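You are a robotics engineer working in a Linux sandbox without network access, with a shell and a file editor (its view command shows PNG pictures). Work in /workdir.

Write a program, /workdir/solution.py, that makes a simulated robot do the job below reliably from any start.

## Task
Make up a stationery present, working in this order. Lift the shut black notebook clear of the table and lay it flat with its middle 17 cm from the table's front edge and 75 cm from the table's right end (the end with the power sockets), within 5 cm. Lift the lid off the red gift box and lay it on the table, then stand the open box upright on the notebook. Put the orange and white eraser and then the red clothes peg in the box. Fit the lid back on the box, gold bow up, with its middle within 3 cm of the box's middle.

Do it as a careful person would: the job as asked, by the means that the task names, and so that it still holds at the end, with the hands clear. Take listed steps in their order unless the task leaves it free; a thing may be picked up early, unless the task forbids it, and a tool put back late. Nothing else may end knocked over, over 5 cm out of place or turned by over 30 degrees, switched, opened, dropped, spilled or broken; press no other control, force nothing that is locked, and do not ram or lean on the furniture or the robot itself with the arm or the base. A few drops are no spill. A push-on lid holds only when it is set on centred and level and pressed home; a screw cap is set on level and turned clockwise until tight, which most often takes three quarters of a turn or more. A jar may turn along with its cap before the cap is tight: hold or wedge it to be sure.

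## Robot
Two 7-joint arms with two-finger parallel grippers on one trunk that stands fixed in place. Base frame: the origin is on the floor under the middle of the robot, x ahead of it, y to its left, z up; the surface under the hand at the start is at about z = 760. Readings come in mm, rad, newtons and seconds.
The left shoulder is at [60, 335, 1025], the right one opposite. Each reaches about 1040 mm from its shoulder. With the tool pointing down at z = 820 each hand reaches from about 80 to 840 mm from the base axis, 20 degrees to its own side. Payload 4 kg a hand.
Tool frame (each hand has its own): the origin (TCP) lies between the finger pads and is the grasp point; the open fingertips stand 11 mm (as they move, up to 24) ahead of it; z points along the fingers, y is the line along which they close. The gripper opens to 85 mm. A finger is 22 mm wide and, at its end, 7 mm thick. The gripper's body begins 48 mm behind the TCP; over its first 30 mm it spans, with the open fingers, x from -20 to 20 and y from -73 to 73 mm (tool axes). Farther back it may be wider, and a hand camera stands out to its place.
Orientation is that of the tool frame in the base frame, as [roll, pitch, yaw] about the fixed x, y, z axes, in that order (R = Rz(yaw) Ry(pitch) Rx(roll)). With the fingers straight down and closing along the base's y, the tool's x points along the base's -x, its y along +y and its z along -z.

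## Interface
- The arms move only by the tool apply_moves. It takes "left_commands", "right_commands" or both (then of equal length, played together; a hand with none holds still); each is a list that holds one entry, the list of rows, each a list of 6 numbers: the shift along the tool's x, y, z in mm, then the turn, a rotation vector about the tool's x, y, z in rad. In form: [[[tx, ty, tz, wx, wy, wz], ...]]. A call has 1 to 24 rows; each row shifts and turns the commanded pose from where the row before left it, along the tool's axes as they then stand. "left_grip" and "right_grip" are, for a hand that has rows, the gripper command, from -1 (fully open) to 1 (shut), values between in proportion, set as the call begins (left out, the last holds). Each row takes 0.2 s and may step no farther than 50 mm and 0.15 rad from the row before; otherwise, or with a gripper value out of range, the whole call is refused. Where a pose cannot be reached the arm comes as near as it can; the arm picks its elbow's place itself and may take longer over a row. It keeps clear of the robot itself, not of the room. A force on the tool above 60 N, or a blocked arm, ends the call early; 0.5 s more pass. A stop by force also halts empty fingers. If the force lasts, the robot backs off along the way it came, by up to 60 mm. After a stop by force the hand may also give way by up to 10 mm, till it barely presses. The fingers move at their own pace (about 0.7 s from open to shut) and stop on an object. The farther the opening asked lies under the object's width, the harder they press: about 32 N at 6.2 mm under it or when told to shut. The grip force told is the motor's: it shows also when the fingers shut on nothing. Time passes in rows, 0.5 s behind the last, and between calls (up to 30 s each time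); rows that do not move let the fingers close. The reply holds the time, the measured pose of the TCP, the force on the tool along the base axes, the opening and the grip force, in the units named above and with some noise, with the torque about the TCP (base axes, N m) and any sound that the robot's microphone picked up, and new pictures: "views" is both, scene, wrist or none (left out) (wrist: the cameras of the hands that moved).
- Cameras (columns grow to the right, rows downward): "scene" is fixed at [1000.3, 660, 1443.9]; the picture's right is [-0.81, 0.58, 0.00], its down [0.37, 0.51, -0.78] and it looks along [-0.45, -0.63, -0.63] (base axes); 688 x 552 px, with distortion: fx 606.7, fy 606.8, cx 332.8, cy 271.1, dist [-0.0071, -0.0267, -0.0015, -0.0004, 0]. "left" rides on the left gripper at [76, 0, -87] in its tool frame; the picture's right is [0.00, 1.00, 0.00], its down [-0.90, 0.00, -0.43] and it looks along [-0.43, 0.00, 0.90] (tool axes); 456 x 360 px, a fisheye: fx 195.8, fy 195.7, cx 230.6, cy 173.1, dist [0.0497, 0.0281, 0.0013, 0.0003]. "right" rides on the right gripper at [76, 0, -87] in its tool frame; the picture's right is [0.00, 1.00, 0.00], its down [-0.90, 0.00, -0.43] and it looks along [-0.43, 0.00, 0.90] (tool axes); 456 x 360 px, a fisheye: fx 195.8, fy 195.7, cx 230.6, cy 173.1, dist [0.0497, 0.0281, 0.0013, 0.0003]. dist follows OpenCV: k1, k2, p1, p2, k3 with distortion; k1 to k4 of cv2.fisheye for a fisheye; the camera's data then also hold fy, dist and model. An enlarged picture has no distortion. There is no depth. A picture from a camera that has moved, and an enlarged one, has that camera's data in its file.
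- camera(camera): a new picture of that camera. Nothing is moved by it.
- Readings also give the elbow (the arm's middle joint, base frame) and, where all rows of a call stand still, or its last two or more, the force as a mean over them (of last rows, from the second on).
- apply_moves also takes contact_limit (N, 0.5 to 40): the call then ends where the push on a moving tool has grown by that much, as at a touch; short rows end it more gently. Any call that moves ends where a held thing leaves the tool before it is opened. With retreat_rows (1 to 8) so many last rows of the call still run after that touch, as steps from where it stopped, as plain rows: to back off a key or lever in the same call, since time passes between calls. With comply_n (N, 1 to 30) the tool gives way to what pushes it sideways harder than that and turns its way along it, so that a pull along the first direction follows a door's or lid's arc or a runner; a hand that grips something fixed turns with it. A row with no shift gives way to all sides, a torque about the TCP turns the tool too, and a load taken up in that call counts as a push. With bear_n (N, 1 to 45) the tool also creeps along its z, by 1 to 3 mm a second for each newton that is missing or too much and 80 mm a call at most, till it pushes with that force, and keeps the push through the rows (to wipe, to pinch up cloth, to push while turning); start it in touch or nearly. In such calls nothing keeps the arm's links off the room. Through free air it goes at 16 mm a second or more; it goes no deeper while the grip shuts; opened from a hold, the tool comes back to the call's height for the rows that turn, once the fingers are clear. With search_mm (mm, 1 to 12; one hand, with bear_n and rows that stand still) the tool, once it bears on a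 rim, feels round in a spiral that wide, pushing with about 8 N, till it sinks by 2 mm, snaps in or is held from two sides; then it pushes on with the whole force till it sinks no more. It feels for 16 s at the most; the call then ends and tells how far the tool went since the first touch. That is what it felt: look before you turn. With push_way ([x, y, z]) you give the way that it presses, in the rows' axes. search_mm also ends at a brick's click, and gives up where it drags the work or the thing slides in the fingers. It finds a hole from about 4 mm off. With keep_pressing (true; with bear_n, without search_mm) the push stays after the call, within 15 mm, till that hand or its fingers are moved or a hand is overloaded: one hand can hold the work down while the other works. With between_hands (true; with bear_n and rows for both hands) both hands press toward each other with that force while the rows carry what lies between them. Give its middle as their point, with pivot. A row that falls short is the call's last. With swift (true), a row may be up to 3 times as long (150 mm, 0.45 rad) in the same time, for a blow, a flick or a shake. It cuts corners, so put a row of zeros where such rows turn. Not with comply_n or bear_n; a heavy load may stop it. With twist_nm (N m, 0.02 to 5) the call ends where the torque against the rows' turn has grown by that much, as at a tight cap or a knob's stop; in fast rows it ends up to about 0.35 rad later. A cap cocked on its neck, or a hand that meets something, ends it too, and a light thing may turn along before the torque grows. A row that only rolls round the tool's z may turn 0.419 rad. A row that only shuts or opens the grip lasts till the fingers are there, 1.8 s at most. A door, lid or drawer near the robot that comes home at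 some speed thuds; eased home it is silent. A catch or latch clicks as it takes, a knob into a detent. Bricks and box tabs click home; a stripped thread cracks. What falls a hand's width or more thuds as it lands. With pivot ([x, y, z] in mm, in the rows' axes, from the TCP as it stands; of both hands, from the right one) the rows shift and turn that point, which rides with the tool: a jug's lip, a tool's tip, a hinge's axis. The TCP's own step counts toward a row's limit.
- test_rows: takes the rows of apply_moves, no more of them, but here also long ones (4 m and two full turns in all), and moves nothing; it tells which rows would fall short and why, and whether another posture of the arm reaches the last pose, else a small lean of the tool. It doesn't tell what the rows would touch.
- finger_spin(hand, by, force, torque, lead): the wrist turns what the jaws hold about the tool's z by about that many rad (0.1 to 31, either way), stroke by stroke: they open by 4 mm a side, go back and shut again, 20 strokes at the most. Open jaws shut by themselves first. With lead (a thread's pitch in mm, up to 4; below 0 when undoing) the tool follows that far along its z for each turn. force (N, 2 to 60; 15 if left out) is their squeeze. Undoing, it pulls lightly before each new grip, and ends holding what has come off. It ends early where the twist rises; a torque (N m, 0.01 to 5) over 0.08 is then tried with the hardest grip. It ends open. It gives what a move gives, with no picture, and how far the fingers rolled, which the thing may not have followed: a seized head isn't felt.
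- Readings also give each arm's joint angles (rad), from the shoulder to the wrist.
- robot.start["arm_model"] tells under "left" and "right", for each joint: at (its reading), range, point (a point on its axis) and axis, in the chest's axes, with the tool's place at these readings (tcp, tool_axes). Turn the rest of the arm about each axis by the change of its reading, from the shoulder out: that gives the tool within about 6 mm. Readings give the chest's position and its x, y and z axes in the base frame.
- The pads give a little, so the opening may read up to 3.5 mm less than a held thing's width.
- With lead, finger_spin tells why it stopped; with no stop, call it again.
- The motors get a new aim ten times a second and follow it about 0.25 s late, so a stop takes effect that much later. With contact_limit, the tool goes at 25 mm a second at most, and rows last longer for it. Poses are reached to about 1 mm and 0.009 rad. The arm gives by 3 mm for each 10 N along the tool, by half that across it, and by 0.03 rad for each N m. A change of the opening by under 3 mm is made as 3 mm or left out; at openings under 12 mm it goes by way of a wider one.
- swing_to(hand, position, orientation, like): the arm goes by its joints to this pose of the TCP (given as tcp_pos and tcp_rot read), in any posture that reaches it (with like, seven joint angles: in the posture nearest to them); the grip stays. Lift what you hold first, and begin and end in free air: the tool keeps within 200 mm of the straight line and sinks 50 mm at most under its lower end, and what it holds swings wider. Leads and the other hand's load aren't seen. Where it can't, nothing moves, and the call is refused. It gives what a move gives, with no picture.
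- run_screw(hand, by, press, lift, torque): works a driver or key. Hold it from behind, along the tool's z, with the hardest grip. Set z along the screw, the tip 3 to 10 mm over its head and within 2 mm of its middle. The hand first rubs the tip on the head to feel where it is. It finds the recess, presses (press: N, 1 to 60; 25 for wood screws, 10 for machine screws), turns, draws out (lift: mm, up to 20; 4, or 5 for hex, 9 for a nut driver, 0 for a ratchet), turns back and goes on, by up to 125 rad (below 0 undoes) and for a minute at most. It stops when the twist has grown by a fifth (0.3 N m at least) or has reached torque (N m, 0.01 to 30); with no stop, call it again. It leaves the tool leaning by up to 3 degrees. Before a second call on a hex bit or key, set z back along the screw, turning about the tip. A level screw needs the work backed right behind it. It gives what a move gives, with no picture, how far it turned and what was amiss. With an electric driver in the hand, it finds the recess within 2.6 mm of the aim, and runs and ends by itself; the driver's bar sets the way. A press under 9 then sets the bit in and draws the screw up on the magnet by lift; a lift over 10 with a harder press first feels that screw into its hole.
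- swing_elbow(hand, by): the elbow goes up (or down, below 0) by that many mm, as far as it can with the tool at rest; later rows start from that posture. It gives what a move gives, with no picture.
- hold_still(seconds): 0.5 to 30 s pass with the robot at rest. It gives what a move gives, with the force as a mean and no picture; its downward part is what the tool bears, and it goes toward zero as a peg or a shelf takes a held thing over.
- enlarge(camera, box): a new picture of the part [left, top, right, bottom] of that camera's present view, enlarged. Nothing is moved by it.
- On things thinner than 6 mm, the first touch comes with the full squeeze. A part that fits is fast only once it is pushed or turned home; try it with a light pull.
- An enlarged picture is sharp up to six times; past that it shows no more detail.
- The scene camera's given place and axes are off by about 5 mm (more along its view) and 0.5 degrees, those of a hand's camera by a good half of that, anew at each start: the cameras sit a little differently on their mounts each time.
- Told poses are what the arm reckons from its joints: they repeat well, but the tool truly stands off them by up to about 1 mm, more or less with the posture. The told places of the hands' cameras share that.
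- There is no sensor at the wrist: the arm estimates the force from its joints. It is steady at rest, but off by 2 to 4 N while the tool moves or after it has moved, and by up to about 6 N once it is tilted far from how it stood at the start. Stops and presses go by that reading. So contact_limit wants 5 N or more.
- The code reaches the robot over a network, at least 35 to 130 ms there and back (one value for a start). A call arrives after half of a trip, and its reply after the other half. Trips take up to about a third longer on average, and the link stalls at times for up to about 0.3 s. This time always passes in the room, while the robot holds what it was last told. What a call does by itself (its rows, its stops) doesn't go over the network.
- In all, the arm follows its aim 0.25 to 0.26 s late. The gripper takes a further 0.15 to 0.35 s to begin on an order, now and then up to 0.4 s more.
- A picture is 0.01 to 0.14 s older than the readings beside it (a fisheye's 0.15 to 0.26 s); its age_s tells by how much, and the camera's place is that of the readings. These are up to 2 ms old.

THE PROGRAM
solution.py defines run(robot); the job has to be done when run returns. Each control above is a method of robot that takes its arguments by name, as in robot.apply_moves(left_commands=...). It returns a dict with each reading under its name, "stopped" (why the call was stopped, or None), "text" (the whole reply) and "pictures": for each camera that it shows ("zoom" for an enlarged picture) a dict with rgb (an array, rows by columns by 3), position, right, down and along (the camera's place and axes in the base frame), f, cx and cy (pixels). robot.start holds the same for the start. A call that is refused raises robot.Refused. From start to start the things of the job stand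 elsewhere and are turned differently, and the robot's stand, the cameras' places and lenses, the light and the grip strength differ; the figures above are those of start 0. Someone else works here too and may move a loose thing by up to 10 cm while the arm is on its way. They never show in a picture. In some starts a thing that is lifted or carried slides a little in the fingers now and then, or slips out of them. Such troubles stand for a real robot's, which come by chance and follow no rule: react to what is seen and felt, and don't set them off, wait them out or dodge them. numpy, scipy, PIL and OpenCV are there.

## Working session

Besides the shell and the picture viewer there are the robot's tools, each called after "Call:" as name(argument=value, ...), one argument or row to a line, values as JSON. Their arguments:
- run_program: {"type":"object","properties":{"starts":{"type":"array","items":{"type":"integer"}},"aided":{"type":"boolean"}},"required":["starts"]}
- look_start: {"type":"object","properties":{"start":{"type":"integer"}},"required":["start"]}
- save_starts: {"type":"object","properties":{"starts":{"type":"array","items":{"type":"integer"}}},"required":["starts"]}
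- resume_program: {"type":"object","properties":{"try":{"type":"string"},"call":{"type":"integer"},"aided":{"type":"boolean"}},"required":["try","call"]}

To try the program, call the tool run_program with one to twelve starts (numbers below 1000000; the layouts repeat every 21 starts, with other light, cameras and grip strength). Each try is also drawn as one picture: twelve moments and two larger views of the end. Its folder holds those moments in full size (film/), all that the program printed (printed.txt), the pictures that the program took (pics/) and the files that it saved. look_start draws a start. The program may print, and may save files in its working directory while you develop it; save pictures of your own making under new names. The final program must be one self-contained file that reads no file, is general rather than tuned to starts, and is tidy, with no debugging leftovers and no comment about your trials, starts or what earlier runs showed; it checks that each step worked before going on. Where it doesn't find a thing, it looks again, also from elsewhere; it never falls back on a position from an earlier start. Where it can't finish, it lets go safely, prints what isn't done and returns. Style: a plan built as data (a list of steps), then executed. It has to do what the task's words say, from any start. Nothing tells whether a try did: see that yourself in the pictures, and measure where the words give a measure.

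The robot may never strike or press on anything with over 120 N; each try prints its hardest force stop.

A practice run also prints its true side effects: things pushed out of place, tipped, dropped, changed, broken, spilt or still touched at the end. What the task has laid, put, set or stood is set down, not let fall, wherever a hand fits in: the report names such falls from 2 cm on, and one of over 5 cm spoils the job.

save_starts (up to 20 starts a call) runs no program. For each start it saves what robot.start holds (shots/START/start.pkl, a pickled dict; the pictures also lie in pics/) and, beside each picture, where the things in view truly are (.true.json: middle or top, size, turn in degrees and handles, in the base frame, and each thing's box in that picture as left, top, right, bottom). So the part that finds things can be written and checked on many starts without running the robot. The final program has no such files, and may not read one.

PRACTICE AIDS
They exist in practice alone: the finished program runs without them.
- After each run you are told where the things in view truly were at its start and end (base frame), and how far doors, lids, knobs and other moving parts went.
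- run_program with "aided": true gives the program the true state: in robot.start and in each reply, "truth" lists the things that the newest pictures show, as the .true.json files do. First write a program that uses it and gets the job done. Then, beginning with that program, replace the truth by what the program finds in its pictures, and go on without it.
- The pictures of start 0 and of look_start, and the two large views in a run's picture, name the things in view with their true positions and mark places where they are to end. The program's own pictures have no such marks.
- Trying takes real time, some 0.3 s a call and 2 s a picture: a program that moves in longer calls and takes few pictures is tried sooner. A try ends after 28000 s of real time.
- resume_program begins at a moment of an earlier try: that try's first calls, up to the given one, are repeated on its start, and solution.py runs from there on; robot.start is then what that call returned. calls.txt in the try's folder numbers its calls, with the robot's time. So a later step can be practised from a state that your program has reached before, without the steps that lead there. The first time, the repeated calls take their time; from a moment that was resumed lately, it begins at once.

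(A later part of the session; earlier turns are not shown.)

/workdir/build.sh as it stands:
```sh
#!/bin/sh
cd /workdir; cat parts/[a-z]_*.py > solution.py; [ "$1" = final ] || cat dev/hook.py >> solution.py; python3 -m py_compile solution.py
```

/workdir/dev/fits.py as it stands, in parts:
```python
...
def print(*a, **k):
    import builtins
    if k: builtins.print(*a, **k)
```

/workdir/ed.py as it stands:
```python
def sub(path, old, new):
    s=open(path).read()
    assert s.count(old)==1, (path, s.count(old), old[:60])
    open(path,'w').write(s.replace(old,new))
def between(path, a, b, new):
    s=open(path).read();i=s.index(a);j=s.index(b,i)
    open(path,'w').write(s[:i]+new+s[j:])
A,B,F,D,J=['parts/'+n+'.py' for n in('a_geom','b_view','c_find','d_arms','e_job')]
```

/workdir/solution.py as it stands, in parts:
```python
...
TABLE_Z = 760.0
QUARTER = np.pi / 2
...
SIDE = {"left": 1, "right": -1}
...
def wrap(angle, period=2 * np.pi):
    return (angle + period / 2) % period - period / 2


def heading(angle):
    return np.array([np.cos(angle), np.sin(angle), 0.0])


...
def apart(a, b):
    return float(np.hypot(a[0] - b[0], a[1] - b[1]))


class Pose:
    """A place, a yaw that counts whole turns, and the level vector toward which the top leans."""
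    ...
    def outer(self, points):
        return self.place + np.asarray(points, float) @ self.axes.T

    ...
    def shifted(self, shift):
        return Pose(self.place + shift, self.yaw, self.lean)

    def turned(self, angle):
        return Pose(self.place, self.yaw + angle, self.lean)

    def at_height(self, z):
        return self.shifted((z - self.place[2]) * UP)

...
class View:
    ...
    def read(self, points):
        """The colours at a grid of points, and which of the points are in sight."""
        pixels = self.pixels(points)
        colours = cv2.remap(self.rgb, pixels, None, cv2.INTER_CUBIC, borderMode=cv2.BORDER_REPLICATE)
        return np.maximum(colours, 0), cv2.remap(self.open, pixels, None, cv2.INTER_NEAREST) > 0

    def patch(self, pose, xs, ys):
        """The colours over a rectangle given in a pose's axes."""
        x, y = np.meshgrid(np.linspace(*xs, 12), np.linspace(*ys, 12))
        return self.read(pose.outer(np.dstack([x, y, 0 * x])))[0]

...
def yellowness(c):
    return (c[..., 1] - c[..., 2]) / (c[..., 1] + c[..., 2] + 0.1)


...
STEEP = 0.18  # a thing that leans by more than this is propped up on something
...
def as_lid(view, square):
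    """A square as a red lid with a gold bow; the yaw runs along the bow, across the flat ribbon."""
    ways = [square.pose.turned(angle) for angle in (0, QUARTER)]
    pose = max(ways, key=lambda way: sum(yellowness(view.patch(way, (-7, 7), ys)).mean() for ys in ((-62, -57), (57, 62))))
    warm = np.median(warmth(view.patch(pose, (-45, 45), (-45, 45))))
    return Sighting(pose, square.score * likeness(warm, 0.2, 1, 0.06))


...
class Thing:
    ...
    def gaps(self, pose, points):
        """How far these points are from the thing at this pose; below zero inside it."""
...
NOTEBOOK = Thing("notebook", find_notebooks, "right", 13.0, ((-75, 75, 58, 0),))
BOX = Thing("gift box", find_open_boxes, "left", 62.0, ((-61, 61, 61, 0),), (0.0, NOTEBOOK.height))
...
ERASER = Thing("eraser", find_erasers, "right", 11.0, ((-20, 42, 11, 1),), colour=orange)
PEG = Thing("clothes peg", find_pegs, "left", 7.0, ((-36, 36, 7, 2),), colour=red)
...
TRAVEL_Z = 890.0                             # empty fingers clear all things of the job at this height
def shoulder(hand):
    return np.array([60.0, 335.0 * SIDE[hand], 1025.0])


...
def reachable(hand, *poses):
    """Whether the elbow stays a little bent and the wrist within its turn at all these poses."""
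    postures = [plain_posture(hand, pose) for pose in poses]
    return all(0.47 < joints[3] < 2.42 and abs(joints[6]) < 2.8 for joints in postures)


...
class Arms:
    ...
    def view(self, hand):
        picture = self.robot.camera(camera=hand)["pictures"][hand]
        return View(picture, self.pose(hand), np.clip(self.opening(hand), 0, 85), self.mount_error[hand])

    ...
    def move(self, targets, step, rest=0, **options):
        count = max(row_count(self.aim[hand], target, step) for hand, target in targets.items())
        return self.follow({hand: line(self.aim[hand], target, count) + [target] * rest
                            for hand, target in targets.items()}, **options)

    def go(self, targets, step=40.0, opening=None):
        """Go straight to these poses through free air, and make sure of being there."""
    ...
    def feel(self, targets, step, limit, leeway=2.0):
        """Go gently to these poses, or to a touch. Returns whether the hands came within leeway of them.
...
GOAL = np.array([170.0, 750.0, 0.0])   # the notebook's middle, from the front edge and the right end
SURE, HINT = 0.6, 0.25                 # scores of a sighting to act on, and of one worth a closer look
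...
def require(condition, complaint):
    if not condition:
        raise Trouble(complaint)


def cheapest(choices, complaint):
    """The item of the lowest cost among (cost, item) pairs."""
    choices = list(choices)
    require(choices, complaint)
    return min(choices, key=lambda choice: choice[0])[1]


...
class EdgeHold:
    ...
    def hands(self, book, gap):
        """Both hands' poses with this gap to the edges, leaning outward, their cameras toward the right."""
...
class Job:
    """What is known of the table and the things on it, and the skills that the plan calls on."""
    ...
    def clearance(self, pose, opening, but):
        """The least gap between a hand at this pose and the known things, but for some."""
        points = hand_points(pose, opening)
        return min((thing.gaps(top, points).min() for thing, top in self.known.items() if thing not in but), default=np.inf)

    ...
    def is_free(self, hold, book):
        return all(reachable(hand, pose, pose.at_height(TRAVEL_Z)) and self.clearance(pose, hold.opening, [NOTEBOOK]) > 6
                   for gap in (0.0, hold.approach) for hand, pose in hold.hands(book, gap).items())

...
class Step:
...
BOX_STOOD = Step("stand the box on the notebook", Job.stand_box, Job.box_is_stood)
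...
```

```bash
cd /workdir && sed -n 900,1310p solution.py
```

```text
        self.confirm(thing, hand, pose)
        require(self.arms.feel({hand: grasp}, 6.0, 6.0, leeway=6.0), f"the fingers met something on their way to the {thing.name}")
        width = self.arms.grip(hand, 0)
        require(widths[0] < width < widths[1], f"the fingers did not close on the {thing.name}")
        self.taken[hand] = (thing, pose, self.arms.aim[hand])
        self.lifted.add(thing)

    def carry(self, hand, target, step=25.0):
        width = self.arms.opening(hand)
        self.arms.go({hand: target}, step)
        require(self.arms.opening(hand) > 0.5 * width, "what was held has slipped out")

    def set_down(self, hand, z, spread, sag=20.0):
        """Lower what is held until it rests and let go: at hand height z, or up to sag higher if it has slid."""
        require(self.arms.lower(hand, z - 6, 6 + sag), "something is in the way of setting it down")
        self.let_go(hand, spread)

    def let_go(self, hand, spread):
        self.arms.grip(hand, self.arms.opening(hand) + spread)
        thing, pose, grasp = self.taken.pop(hand)
        self.known[thing] = pose.carried(grasp, self.arms.aim[hand])
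        self.arms.rise(hand, z=max(TRAVEL_Z, self.arms.aim[hand].place[2] + 45))

    def recover(self):
        """Put back whatever is still held, and raise the hands."""
        arms = self.arms
        for hand, (thing, pose, origin) in list(self.taken.items()):
            with suppress(*self.errors):
                if arms.opening(hand) > 1:
                    height = max(TRAVEL_Z + 15, arms.aim[hand].place[2])
                    arms.move({hand: arms.aim[hand].at_height(height)}, 10.0)
                    arms.move({hand: origin.at_height(height)}, 25.0)
                    arms.feel({hand: origin.shifted(-3 * UP)}, 6.0, 6.0, leeway=10.0)
            with suppress(*self.errors):
                self.let_go(hand, 14)
            self.known[thing] = self.known.get(thing, pose).at_height(pose.place[2])
        self.taken.clear()
        for hand in SIDE:
            with suppress(*self.errors):
                if arms.aim[hand].place[2] < TRAVEL_Z - 3:
                    if arms.opening(hand) < 30:
                        arms.grip(hand, arms.opening(hand) + 8)
                    arms.move({hand: arms.aim[hand].at_height(TRAVEL_Z)}, 15.0)

    # ------------------------------------------------------------ the notebook

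    def holds_for(self, book):
        """The ways in which both hands can take the notebook at this pose between them, the best first."""
        holds = [EdgeHold(book.turned(QUARTER + wrap(book.yaw + angle - QUARTER, np.pi) - book.yaw), half, angle)
                 for angle, half in ((0.0, 75.0), (QUARTER, 55.0))]
        return [hold for hold in holds if abs(hold.book.yaw - QUARTER) < 0.9 and self.is_free(hold, hold.book)]

    def is_free(self, hold, book):
        return all(reachable(hand, pose, pose.at_height(TRAVEL_Z)) and self.clearance(pose, hold.opening, [NOTEBOOK]) > 6
                   for gap in (0.0, hold.approach) for hand, pose in hold.hands(book, gap).items())

    def slide_notebook(self, book):
        """Draw the notebook under two fingertips to the nearest place where both hands can get at its edges."""
        arms, corner = self.arms, self.table.corner
        hand = self.hand_for(NOTEBOOK, book.place)
        spots = [corner.outer([depth, GOAL[1] - back, NOTEBOOK.height]) for depth in (95, 125) for back in range(0, 260, 25)]
        end = cheapest(((apart(spot, book.place), spot) for spot in spots
                        if all(self.holds_for(Pose(spot + (0, shift, 0), book.yaw)) for shift in (-25, 15))),
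                       "there is no place at which both hands reach the notebook")
        yaw = min(windings(hand, book.yaw + QUARTER, np.pi), key=lambda y: abs(y - SIDE[hand] * 2.0))
        touch = Pose([*book.place[:2], TABLE_Z + NOTEBOOK.height + fingertip_reach(66)], yaw)
        self.make_way_for(hand)
        arms.travel(hand, touch, opening=66)
        arms.lower(hand, touch.place[2] - 9, 13.0)
        require(-8 < arms.pose(hand).place[2] - touch.place[2] < 4, "the fingertips did not come down on the notebook")
        first = arms.aim[hand]
        last = Pose([*end[:2], first.place[2]], first.yaw)
        bend = first.toward(last, 0.25)
        bend = bend.shifted(heading(corner.yaw) * ((last.place - bend.place) @ heading(corner.yaw)))
        path = [first] * 5 + line(first, bend, row_count(first, bend, 12)) + line(bend, last, row_count(bend, last, 12))
        arms.follow({hand: path}, bear_n=14, keep_pressing=True)
        self.known[NOTEBOOK] = book.carried(first, arms.pose(hand).at_height(first.place[2]))
        arms.move({hand: arms.aim[hand].shifted(35 * UP)}, 10.0)
        arms.rise(hand)

    def lay_notebook(self):
        """Lift the notebook between the fingertips of both hands and lay it at its place."""
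        arms, corner = self.arms, self.table.corner
        for _ in range(4):
            seen = self.locate(NOTEBOOK)
            book = Pose(seen.place, seen.yaw).at_height(TABLE_Z + NOTEBOOK.height)
            holds = self.holds_for(book)
            if holds:
                break
            self.slide_notebook(book)
        require(holds, "the notebook will not slide to where both hands reach it")
        hold, book = holds[0], holds[0].book
        goals = [(np.hypot(x, y), Pose(corner.outer(GOAL + (x, y, NOTEBOOK.height)), corner.yaw + QUARTER))
                 for x, y in product(range(-36, 37, 12), repeat=2) if np.hypot(x, y) < 37]
        goal = cheapest(((cost, pose) for cost, pose in goals if self.is_free(hold, pose)), "the notebook's place is not free")

        arms.rise(*SIDE)
        arms.go({hand: pose.at_height(TRAVEL_Z) for hand, pose in hold.hands(book, hold.approach).items()}, opening=hold.opening)
        require(arms.feel(hold.hands(book, hold.approach), 8.0, 7.0), "the fingers met something beside the notebook")
        arms.move(hold.hands(book, hold.approach), 2.0, rest=3)
        unloaded = arms.force("left") - arms.force("right")

        def squeeze():
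            return (arms.force("left") - arms.force("right") - unloaded) @ heading(book.yaw) / 2

        gap = hold.approach
        try:
            while gap > -16 and squeeze() < hold.force - 2:
                gap = min(gap, 0.0) - max(1.5, 0.45 * (hold.force - squeeze()))
                arms.move(hold.hands(book, gap), 2.0, rest=3)
            for end, step in ((book.shifted(55 * UP), 8.0), (goal.shifted(55 * UP), 12.0), (goal, 6.0)):
                require(squeeze() > hold.force / 2, "the notebook is not between the hands")
                path = [hold.hands(pose, gap) for pose in line(book, end, row_count(book, end, step)) + [end] * 3]
                book = end
                stopped = arms.follow({hand: [poses[hand] for poses in path] for hand in SIDE})
                require(not stopped, stopped)
        finally:
            lift = arms.aim["left"].place[2] - hold.hands(goal, 0.0)["left"].place[2]
            if lift > 3:
                arms.move({hand: arms.aim[hand].shifted(-lift * UP) for hand in SIDE}, 6.0, contact_limit=10)
            arms.move({hand: arms.aim[hand].shifted(side * (7 - gap) * heading(book.yaw)) for hand, side in SIDE.items()}, 3.0)
            self.known[NOTEBOOK] = book.turned(-hold.angle).at_height(TABLE_Z + NOTEBOOK.height)
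        arms.rise(*SIDE)

    def notebook_is_laid(self):
        book = self.locate(NOTEBOOK)
        return apart(self.table.corner.inner(book.place), GOAL) < 43 and abs(NOTEBOOK.footing(book)) < 6

    # ------------------------------------------------------------ the lid and the box

    def take_lid(self, lid):
        """Grip the bow, with the hand leaning along it so that the arm reaches farther across the table."""
        hand = self.hand_for(LID, lid.place)
        choices = []
        for yaw, pitch, roll in product(windings(hand, lid.yaw + BOW_TWIST, np.pi), (0.35, 0.22, 0.1, 0.0, -0.15, -0.3),
                                        (0.0, -0.12, 0.12, -0.24, 0.24)):
            frame = Pose(KNOT, yaw - lid.yaw, slanted(yaw - lid.yaw, pitch, roll))
            grasp = Pose(frame.outer(14 * UP), frame.yaw, frame.lean).carried(Pose(0 * UP), lid)
            if reachable(hand, grasp, hover(lid, grasp)) and self.clearance(grasp, 45, [LID]) > 3:
                choices.append((abs(yaw - SIDE[hand] * QUARTER) + 20 * abs(grasp.lean @ heading(yaw)[:2] - 0.22)
                                + 100 * abs(roll), grasp))
        grasp = cheapest(choices, "the lid's bow cannot be reached")
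        self.take(hand, LID, lid, grasp, 45, (12, 26))
        return hand, grasp, lid.turned(grasp.yaw - lid.yaw - wrap(grasp.yaw - lid.yaw, np.pi))

    def lay_lid_aside(self):
        lid = self.settled(LID)
        hand = self.hand_for(LID, lid.place)
        spot = self.free_spot(hand, LID, lid.place + (-40, 200 * SIDE[hand], 0), 65)
        hand, grasp, lid = self.take_lid(lid)
        self.known.setdefault(BOX, Pose(lid.place - 2 * UP, lid.yaw))
        laid = Pose(spot + LID.height * UP, SIDE[hand] * QUARTER)
        target = grasp.carried(lid, laid)
        height = grasp.place[2] + self.known[BOX].place[2] + 20 - LID.corners(lid, LID.height)[:, 2].min()
        self.carry(hand, grasp.at_height(height), 8.0)
        self.carry(hand, target.at_height(height))
        self.set_down(hand, target.place[2], 22)

    def settled(self, thing):
        """The thing's pose, taken as level on the nearest footing if it is close to that."""
        pose = self.locate(thing)
        footing = min(thing.footings, key=lambda f: abs(f - thing.footing(pose)))
        if abs(footing - thing.footing(pose)) < 4 and np.linalg.norm(pose.lean) < 0.1:
            self.known[thing] = Pose([*pose.place[:2], TABLE_Z + footing + thing.height], pose.yaw)
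        return self.known[thing]

    def rests(self, thing, footing):
        return abs(thing.footing(self.settled(thing)) - footing) < 0.1 and not self.known[thing].lean.any()

    def lid_is_aside(self):
        return self.rests(LID, 0.0)

    def stand_box(self):
        """Pinch a wall of the open box and stand the box on the notebook."""
        box = self.settled(BOX)
        book = self.known[NOTEBOOK]
        hand = self.hand_for(BOX, box.place)
        stood = Pose([*book.place[:2], TABLE_Z + NOTEBOOK.height + BOX.height], box.yaw + wrap(book.yaw - box.yaw, QUARTER))
        choices = []
        for yaw, wall, lean in product(windings(hand, box.yaw, QUARTER), (-1, 1), (0.0, 0.15, -0.15, 0.3, -0.3)):
            frame = Pose(box.place, yaw, box.lean)
            grasp = Pose(frame.outer([0, wall * (BOX_INSIDE + 1.3), -3]), yaw, box.lean + slanted(yaw, lean, 0.0))
            target = grasp.carried(box, stood)
            if (reachable(hand, grasp, grasp.at_height(TRAVEL_Z), target, target.at_height(TRAVEL_Z))
                    and self.clearance(grasp, 30, [BOX, NOTEBOOK]) > 5):
                choices.append((abs(yaw - SIDE[hand] * QUARTER) + 2 * abs(lean) + apart(target.place, shoulder(hand)) / 500,
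                                (grasp, target)))
        grasp, target = cheapest(choices, "no wall of the box can be reached")
        self.take(hand, BOX, box, grasp, 30, (0.7, 7))
        height = target.place[2] + 30
        self.carry(hand, grasp.at_height(height), 8.0)
        self.carry(hand, target.at_height(height), 20.0)
        self.set_down(hand, target.place[2], 24, sag=28.0)

    def box_is_stood(self):
        return self.rests(BOX, NOTEBOOK.height) and apart(self.known[BOX].place, self.known[NOTEBOOK].place) < 18

    # ------------------------------------------------------------ the small things

    def plan_grasp(self, thing, pose, skews):
        """The plainest grip on a small thing that is in reach and clear of the others: hand, pose and opening.

        skews are the angles by which the hand may be turned from square across the thing.
        """
        back, front, half, _ = thing.blocks[0]
        body = pose.outer(list(product(np.linspace(back, front, 25), np.linspace(-half, half, 7), [0])))
        ground = TABLE_Z + NOTEBOOK.height * (NOTEBOOK.gaps(self.known[NOTEBOOK], body.mean(axis=0)) < 0)
        ways = [(abs(pitch) + 6 * abs(roll) + 0.6 * abs(np.sin(2 * skew)) + abs(along) / 40 + (20 - gap) / 100
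                 + 0.2 * max(0.0, -np.cos(yaw - self.table.corner.yaw)) + 0.02 * abs(yaw - SIDE[hand] * QUARTER)
                 + 0.5 * (hand != self.hand_for(thing, pose.place)), hand, yaw, along, pitch, roll, gap)
                for hand, skew in product(SIDE, skews) for yaw, along, pitch, roll, gap in product(
                    windings(hand, pose.yaw + skew, np.pi), (0, -14, 14) if abs(skew) < 0.5 else (0,),
                    np.arange(-6, 7) * 0.1, (0.0, -0.12, 0.12), (20, 11))]
        for _, hand, yaw, along, pitch, roll, gap in sorted(ways):
            frame = Pose(pose.outer([5 + along, 0, 0]), yaw)
            local = frame.inner(body)
            between = local[np.abs(local[:, 0]) < 14, 1]
            width, opening = np.ptp(between), min(np.ptp(between) + gap, 85.0)
            frame = Pose(frame.outer([0, between.min() + width / 2, 0]), yaw, slanted(yaw, pitch, roll))
            grasp = Pose(frame.outer((fingertip_reach(width) - 4) * UP), yaw, frame.lean)
            lowest = min(grasp.outer(finger_sections(w)[:, 0])[..., 2].min() for w in (width, opening))
            grasp = grasp.shifted((ground + 0.3 - lowest) * UP)
            if (abs(roll) * width < 4 and reachable(hand, grasp, grasp.at_height(TRAVEL_Z))
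                    and self.clearance(grasp, opening, [thing]) > 2.5):
                return hand, grasp, opening
        return None

    def shift_aside(self, thing, pose):
        """Take a small thing in whatever way it can be got at, and lay it in the open."""
        way = self.plan_grasp(thing, pose, np.linspace(-QUARTER, QUARTER, 13)[1:])
        require(way, f"there is no room for the fingers at the {thing.name}")
        hand, grasp, opening = way
        spot = self.free_spot(hand, thing, pose.place + (0, 60 * SIDE[hand], 0), 45)
        self.take(hand, thing, pose, grasp, opening, (5, 78))
        target = Pose([*spot[:2], grasp.place[2]], grasp.yaw, grasp.lean)
        self.carry(hand, grasp.at_height(TRAVEL_Z), 15.0)
        self.carry(hand, target.at_height(TRAVEL_Z))
        self.set_down(hand, target.place[2], 12)

    def plan_release(self, hand, box, opening):
        """The hand's pose in the box: the thing as flat as may be, across a diagonal, away from what lies there."""
        thing, lying, grasp = self.taken[hand]
        floor = box.place[2] - BOX.height + BOX_FLOOR
        others = [box.outer(place) for place in self.packed.values()] or [box.place + (20, -20, 0)]
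        choices = []
        for yaw, pitch, roll in product(windings(hand, box.yaw + QUARTER / 2, QUARTER), np.arange(-5, 6) * 0.1,
                                        (0.0, -0.07, 0.07, -0.14, 0.14)):
            frame = Pose(0 * UP, yaw, slanted(yaw, pitch, roll))
            hanging = lying.carried(grasp, frame)
            body = thing.corners(hanging, thing.height)
            points = np.vstack([body, hand_points(frame, opening)])
            for offset in (-21, -17, -13, -8, 0, 8, 13, 17, 21):
                spot = box.place + offset * heading(yaw + QUARTER)
                pose = frame.shifted(spot - body.mean(axis=0)).at_height(floor + 1.5 - points[:, 2].min())
                local = box.inner(points + pose.place)
                if (np.abs(local[local[:, 2] < 3, :2]).max() < BOX_INSIDE - 4
                        and reachable(hand, pose, pose.at_height(TRAVEL_Z + 10))):
                    choices.append((0.1 * abs(yaw - self.arms.aim[hand].yaw) + 3 * abs(roll)
                                    + 90 * hanging.lean @ hanging.lean - min(apart(spot, other) for other in others), pose))
        return cheapest(choices, "the inside of the box cannot be reached")

    def pack(self, thing):
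        arms = self.arms
        if thing in self.lifted and self.is_packed(thing):
            return
        for _ in range(3):
            pose = self.locate(thing)
            way = self.plan_grasp(thing, pose, (0.0, -0.25, 0.25))
            if way:
                break
            self.shift_aside(thing, pose)
        require(way, f"the {thing.name} cannot be gripped across")
        hand, grasp, opening = way
        self.take(hand, thing, pose, grasp, opening, (5, 29))
        self.carry(hand, grasp.at_height(TRAVEL_Z), 15.0)
        box = self.known[BOX]
        self.carry(hand, viewpoint(hand, box.place, SIDE[hand] * QUARTER, 175.0))
        sighting = self.best(BOX, self.look(hand), box.place, 110)
        require(sighting.score > SURE, "the box is no longer there")
        box = Pose([*sighting.pose.place[:2], box.place[2]], box.yaw + wrap(sighting.pose.yaw - box.yaw, QUARTER))
        release = self.plan_release(hand, box, arms.opening(hand) + 8)
        self.carry(hand, release.at_height(TRAVEL_Z + 10))
        self.set_down(hand, release.place[2], 8)

    def is_packed(self, thing):
        """Whether the thing's colour shows on the box's floor, from one side or another."""
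        box = self.settled(BOX)
        hand = self.hand_for(BOX, box.place)
        for yaw in (QUARTER, np.pi):
            view = self.look_at(hand, box.place, yaw)
            points, colours, seen = view.plan(box.place[2] - BOX.height + BOX_FLOOR + thing.height, 90, 1.0, box.place)
            local = box.inner(points)
            shown = thing.colour(blurred(colours, 1.0), 0.12) & seen & (np.abs(local[..., :2]).max(axis=2) < BOX_INSIDE)
            if shown.sum() > 220:
                self.packed[thing] = local[shown].mean(axis=0)
                self.known.pop(thing, None)
                return True
        return False

    # ------------------------------------------------------------ closing the box

    def lid_in_hand(self, hand, expected):
        """The held lid's pose as the hand's camera sees it."""
        sighting = LID_OUTLINE.fit(self.look(hand), expected, (12.0, 7.0, 4.0, 2.5), slack=(3.0, 0.06))
        require(sighting.score > SURE, "the lid is not in the hand as it should be")
        return sighting.pose

    def fit_lid(self):
        arms, box = self.arms, self.known[BOX]
        hand, grasp, lid = self.take_lid(self.settled(LID))
        box = box.turned(SIDE[hand] * QUARTER + wrap(box.yaw, QUARTER) - box.yaw)
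        way = np.sign(box.inner(shoulder(hand))) * (1, 1, 0)

        def hooked(out_x, out_y, rise, slope):
            frame = Pose(box.outer(way * (BOX_INSIDE + 2.5 + np.array([out_x, out_y, 0])) + rise * UP), box.yaw,
                         slope * (box.axes @ way))
            return Pose(frame.outer(LID.height * UP - LID_INSIDE * way), frame.yaw, frame.lean)

        def held_at(pose):
            return grasp.carried(lid, pose)

        behind = Pose(box.outer([150, 0, LID.height + 22]), box.yaw)
        self.carry(hand, grasp.at_height(held_at(behind).place[2]), 15.0)
        self.carry(hand, held_at(behind))
        view = self.look(hand)
        view.cover(LID.corners(behind, LID.height), margin=8)
        sighting = RIM_OUTLINE.fit(view, box, slack=(1.0, 0.005))
        require(sighting.score > SURE, "the box is no longer there")
        box = Pose([*sighting.pose.place[:2], box.place[2]], sighting.pose.yaw)

        self.carry(hand, held_at(hooked(*HOOK_START)).shifted(8 * UP), 20.0)
        lid, grasp = self.lid_in_hand(hand, lid.carried(grasp, arms.pose(hand))), arms.pose(hand)
        self.carry(hand, held_at(hooked(*HOOK_START)), 8.0)
        for waypoint, step in HOOK_PATH:
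            require(arms.feel({hand: held_at(hooked(*waypoint))}, step, 7.0), "the lid caught on the rim")
        lid, grasp = self.lid_in_hand(hand, lid.carried(grasp, arms.pose(hand))), arms.pose(hand)
        require(np.linalg.norm(lid.lean) < 0.05, "the lid caught on the rim")
        arms.feel({hand: held_at(hooked(*HOOK_END))}, 4.0, 12.0, leeway=10.0)
        require(lid.carried(grasp, arms.pose(hand)).place[2] < box.place[2] + 8, "the lid did not go home")
        self.let_go(hand, 22)

    def lid_is_fitted(self):
        return self.rests(LID, NOTEBOOK.height + LID_SEAT) and apart(self.known[LID].place, self.known[BOX].place) < 20

    def clear_hands(self):
        for hand in SIDE:
            self.arms.park(hand)


# ---------------------------------------------------------------- the plan

@dataclass(frozen=True)
class Step:
    name: str
    act: callable
    check: callable = None
    needs: tuple = ()   # earlier steps whose results are looked at, and put right, before another try
    tries: int = 5


LID_ASIDE = Step("lay the lid on the table", Job.lay_lid_aside, Job.lid_is_aside)
BOX_STOOD = Step("stand the box on the notebook", Job.stand_box, Job.box_is_stood)
PLAN = [
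    Step("find the table", Job.survey, tries=2),
    Step("find the gift box", partial(Job.calibrate, thing=LID, footing=LID_SEAT)),
    Step("find the notebook", partial(Job.calibrate, thing=NOTEBOOK, footing=0.0)),
    Step("lift the notebook and lay it at its place", Job.lay_notebook, Job.notebook_is_laid),
    LID_ASIDE,
    BOX_STOOD,
    Step("put the eraser in the box", partial(Job.pack, thing=ERASER), partial(Job.is_packed, thing=ERASER), (BOX_STOOD,)),
    Step("put the peg in the box", partial(Job.pack, thing=PEG), partial(Job.is_packed, thing=PEG), (BOX_STOOD,)),
    Step("fit the lid on the box", Job.fit_lid, Job.lid_is_fitted, (LID_ASIDE, BOX_STOOD)),
    Step("take the hands clear", Job.clear_hands),
]


def succeeds(job, name, action):
    """Run an act or a check. After trouble the hands are made free again."""
    try:
        return action is None or action(job) in (None, True)
    except job.errors as error:
        print(f"{name}: {error}")
        job.recover()
        return False


def attempt(job, step):
    """Try a step until its check bears it out. Returns whether it did."""
    for again in range(step.tries):
        if again and not all(succeeds(job, need.name, need.check) or attempt(job, need) for need in step.needs):
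            return False
        if succeeds(job, step.name, step.act) and succeeds(job, step.name, step.check):
            return True
    return False


def run(robot):
    job = Job(robot)
    for index, step in enumerate(PLAN):
        if not attempt(job, step):
            succeeds(job, PLAN[-1].name, PLAN[-1].act)
            print("Not done: " + "; ".join(left.name for left in PLAN[index:-1] or PLAN[-1:]) + ".")
            return
    print("The present is made up.")
```

```bash
cd /workdir && awk 'length>120 {print FILENAME":"FNR": "length": "$0}' parts/*.py; python3 -m pyflakes solution.py 2>&1 | head; python3 - <<'E'
import ast,re
src=open('solution.py').read()
t=ast.parse(src)
names=set()
for n in ast.walk(t):
    if isinstance(n,(ast.FunctionDef,ast.ClassDef)): names.add(n.name)
    if isinstance(n,ast.Assign):
        for x in n.targets:
            for y in ast.walk(x):
                if isinstance(y,ast.Name): names.add(y.id)
    if isinstance(n,(ast.Import,ast.ImportFrom)):
        for a in n.names: names.add(a.asname or a.name)
print([n for n in names if len(re.findall(r'\b'+re.escape(n)+r'\b',src))<2])
E
```

```text
parts/c_find.py:195: 123:     pose = max(ways, key=lambda way: sum(yellowness(view.patch(way, (-7, 7), ys)).mean() for ys in ((-62, -57), (57, 62))))
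parts/c_find.py:242: 125:     colours, seen = view.read(pose.outer(np.dstack([half_length * np.cos(angles), half_width * np.sin(angles), 0 * angles])))
parts/d_arms.py:44: 128:         cuts = np.moveaxis(np.tensordot(np.maximum(1 - np.abs(at[:, None] - np.arange(last + 1)), 0), cuts, (1, axis)), 0, axis)
parts/e_job.py:146: 127:         if sighting.score > SURE and np.linalg.norm(sighting.pose.lean) < STEEP and apart(sighting.pose.place, pose.place) > 7:
parts/e_job.py:153: 124:         return min((thing.gaps(top, points).min() for thing, top in self.known.items() if thing not in but), default=np.inf)
parts/e_job.py:217: 131:         require(self.arms.feel({hand: grasp}, 6.0, 6.0, leeway=6.0), f"the fingers met something on their way to the {thing.name}")
parts/e_job.py:269: 121:         return all(reachable(hand, pose, pose.at_height(TRAVEL_Z)) and self.clearance(pose, hold.opening, [NOTEBOOK]) > 6
parts/e_job.py:276: 125:         spots = [corner.outer([depth, GOAL[1] - back, NOTEBOOK.height]) for depth in (95, 125) for back in range(0, 260, 25)]
parts/e_job.py:310: 127:         goal = cheapest(((cost, pose) for cost, pose in goals if self.is_free(hold, pose)), "the notebook's place is not free")
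parts/e_job.py:313: 129:         arms.go({hand: pose.at_height(TRAVEL_Z) for hand, pose in hold.hands(book, hold.approach).items()}, opening=hold.opening)
parts/e_job.py:336: 127:             arms.move({hand: arms.aim[hand].shifted(side * (7 - gap) * heading(book.yaw)) for hand, side in SIDE.items()}, 3.0)
parts/e_job.py:393: 124:         stood = Pose([*book.place[:2], TABLE_Z + NOTEBOOK.height + BOX.height], box.yaw + wrap(book.yaw - box.yaw, QUARTER))
parts/e_job.py:401: 124:                 choices.append((abs(yaw - SIDE[hand] * QUARTER) + 2 * abs(lean) + apart(target.place, shoulder(hand)) / 500,
parts/e_job.py:474: 124:                                     + 90 * hanging.lean @ hanging.lean - min(apart(spot, other) for other in others), pose))
parts/e_job.py:585: 123:     Step("put the eraser in the box", partial(Job.pack, thing=ERASER), partial(Job.is_packed, thing=ERASER), (BOX_STOOD,)),
python3.13: No module named pyflakes
['run']
```

```bash
cd /workdir && cp -r parts parts_024 && python3 - <<'E'
from ed import *
sub(F,'''    ways = [square.pose.turned(angle) for angle in (0, QUARTER)]
    pose = max(ways, key=lambda way: sum(yellowness(view.patch(way, (-7, 7), ys)).mean() for ys in ((-62, -57), (57, 62))))
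''','''    def ribbon_across(way):
        return sum(yellowness(view.patch(way, (-7, 7), ys)).mean() for ys in ((-62, -57), (57, 62)))

    pose = max(square.pose, square.pose.turned(QUARTER), key=ribbon_across)
''')
sub(F,'''    colours, seen = view.read(pose.outer(np.dstack([half_length * np.cos(angles), half_width * np.sin(angles), 0 * angles])))
''','''    oval = np.dstack([half_length * np.cos(angles), half_width * np.sin(angles), 0 * angles])
    colours, seen = view.read(pose.outer(oval))
''')
sub(D,'''        cuts = np.moveaxis(np.tensordot(np.maximum(1 - np.abs(at[:, None] - np.arange(last + 1)), 0), cuts, (1, axis)), 0, axis)
''','''        weights = np.maximum(1 - np.abs(at[:, None] - np.arange(last + 1)), 0)
        cuts = np.moveaxis(np.tensordot(weights, cuts, (1, axis)), 0, axis)
''')
sub(J,'''        if sighting.score > SURE and np.linalg.norm(sighting.pose.lean) < STEEP and apart(sighting.pose.place, pose.place) > 7:
''','''        if (sighting.score > SURE and np.linalg.norm(sighting.pose.lean) < STEEP
                and apart(sighting.pose.place, pose.place) > 7):
''')
sub(J,'''        return min((thing.gaps(top, points).min() for thing, top in self.known.items() if thing not in but), default=np.inf)
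''','''        gaps = [thing.gaps(top, points).min() for thing, top in self.known.items() if thing not in but]
        return min(gaps, default=np.inf)
''')
sub(J,'''        require(self.arms.feel({hand: grasp}, 6.0, 6.0, leeway=6.0), f"the fingers met something on their way to the {thing.name}")
''','''        require(self.arms.feel({hand: grasp}, 6.0, 6.0, leeway=6.0),
                f"the fingers met something on their way to the {thing.name}")
''')
sub(J,'''        return all(reachable(hand, pose, pose.at_height(TRAVEL_Z)) and self.clearance(pose, hold.opening, [NOTEBOOK]) > 6
''','''        return all(reachable(hand, pose, pose.at_height(TRAVEL_Z))
                   and self.clearance(pose, hold.opening, [NOTEBOOK]) > 6
''')
sub(J,'''        spots = [corner.outer([depth, GOAL[1] - back, NOTEBOOK.height]) for depth in (95, 125) for back in range(0, 260, 25)]
''','''        spots = [corner.outer([depth, GOAL[1] - back, NOTEBOOK.height])
                 for depth in (95, 125) for back in range(0, 260, 25)]
''')
sub(J,'''        goal = cheapest(((cost, pose) for cost, pose in goals if self.is_free(hold, pose)), "the notebook's place is not free")
''','''        goal = cheapest(((cost, pose) for cost, pose in goals if self.is_free(hold, pose)),
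                        "the notebook's place is not free")
''')
sub(J,'''        arms.go({hand: pose.at_height(TRAVEL_Z) for hand, pose in hold.hands(book, hold.approach).items()}, opening=hold.opening)
        require(arms.feel(hold.hands(book, hold.approach), 8.0, 7.0), "the fingers met something beside the notebook")
        arms.move(hold.hands(book, hold.approach), 2.0, rest=3)
''','''        beside = hold.hands(book, hold.approach)
        arms.go({hand: pose.at_height(TRAVEL_Z) for hand, pose in beside.items()}, opening=hold.opening)
        require(arms.feel(beside, 8.0, 7.0), "the fingers met something beside the notebook")
        arms.move(beside, 2.0, rest=3)
''')
sub(J,'''            arms.move({hand: arms.aim[hand].shifted(side * (7 - gap) * heading(book.yaw)) for hand, side in SIDE.items()}, 3.0)
''','''            outward = (7 - gap) * heading(book.yaw)
            arms.move({hand: arms.aim[hand].shifted(side * outward) for hand, side in SIDE.items()}, 3.0)
''')
sub(J,'''        stood = Pose([*book.place[:2], TABLE_Z + NOTEBOOK.height + BOX.height], box.yaw + wrap(book.yaw - box.yaw, QUARTER))
''','''        stood = Pose([*book.place[:2], TABLE_Z + NOTEBOOK.height + BOX.height],
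                     box.yaw + wrap(book.yaw - box.yaw, QUARTER))
''')
sub(J,'''                choices.append((abs(yaw - SIDE[hand] * QUARTER) + 2 * abs(lean) + apart(target.place, shoulder(hand)) / 500,
                                (grasp, target)))
''','''                cost = abs(yaw - SIDE[hand] * QUARTER) + 2 * abs(lean) + apart(target.place, shoulder(hand)) / 500
                choices.append((cost, (grasp, target)))
''')
sub(J,'''                    choices.append((0.1 * abs(yaw - self.arms.aim[hand].yaw) + 3 * abs(roll)
                                    + 90 * hanging.lean @ hanging.lean - min(apart(spot, other) for other in others), pose))
''','''                    cost = 0.1 * abs(yaw - self.arms.aim[hand].yaw) + 3 * abs(roll) + 90 * hanging.lean @ hanging.lean
                    choices.append((cost - min(apart(spot, other) for other in others), pose))
''')
sub(J,'''    Step("put the eraser in the box", partial(Job.pack, thing=ERASER), partial(Job.is_packed, thing=ERASER), (BOX_STOOD,)),
    Step("put the peg in the box", partial(Job.pack, thing=PEG), partial(Job.is_packed, thing=PEG), (BOX_STOOD,)),
''','''    Step("put the eraser in the box", partial(Job.pack, thing=ERASER),
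         partial(Job.is_packed, thing=ERASER), (BOX_STOOD,)),
    Step("put the peg in the box", partial(Job.pack, thing=PEG),
         partial(Job.is_packed, thing=PEG), (BOX_STOOD,)),
''')
E
./build.sh final; awk 'length>120' solution.py | wc -l; tail -5 solution.py; grep -n "open(\|pickle\|truth\|import os" solution.py; python3 -c "import solution; print(len(solution.PLAN))"; diff <(cat parts_024/*.py) solution.py | grep -c '^[<>]'
```

```text
0
        if not attempt(job, step):
            succeeds(job, PLAN[-1].name, PLAN[-1].act)
            print("Not done: " + "; ".join(left.name for left in PLAN[index:-1] or PLAN[-1:]) + ".")
            return
    print("The present is made up.")
10
57
```

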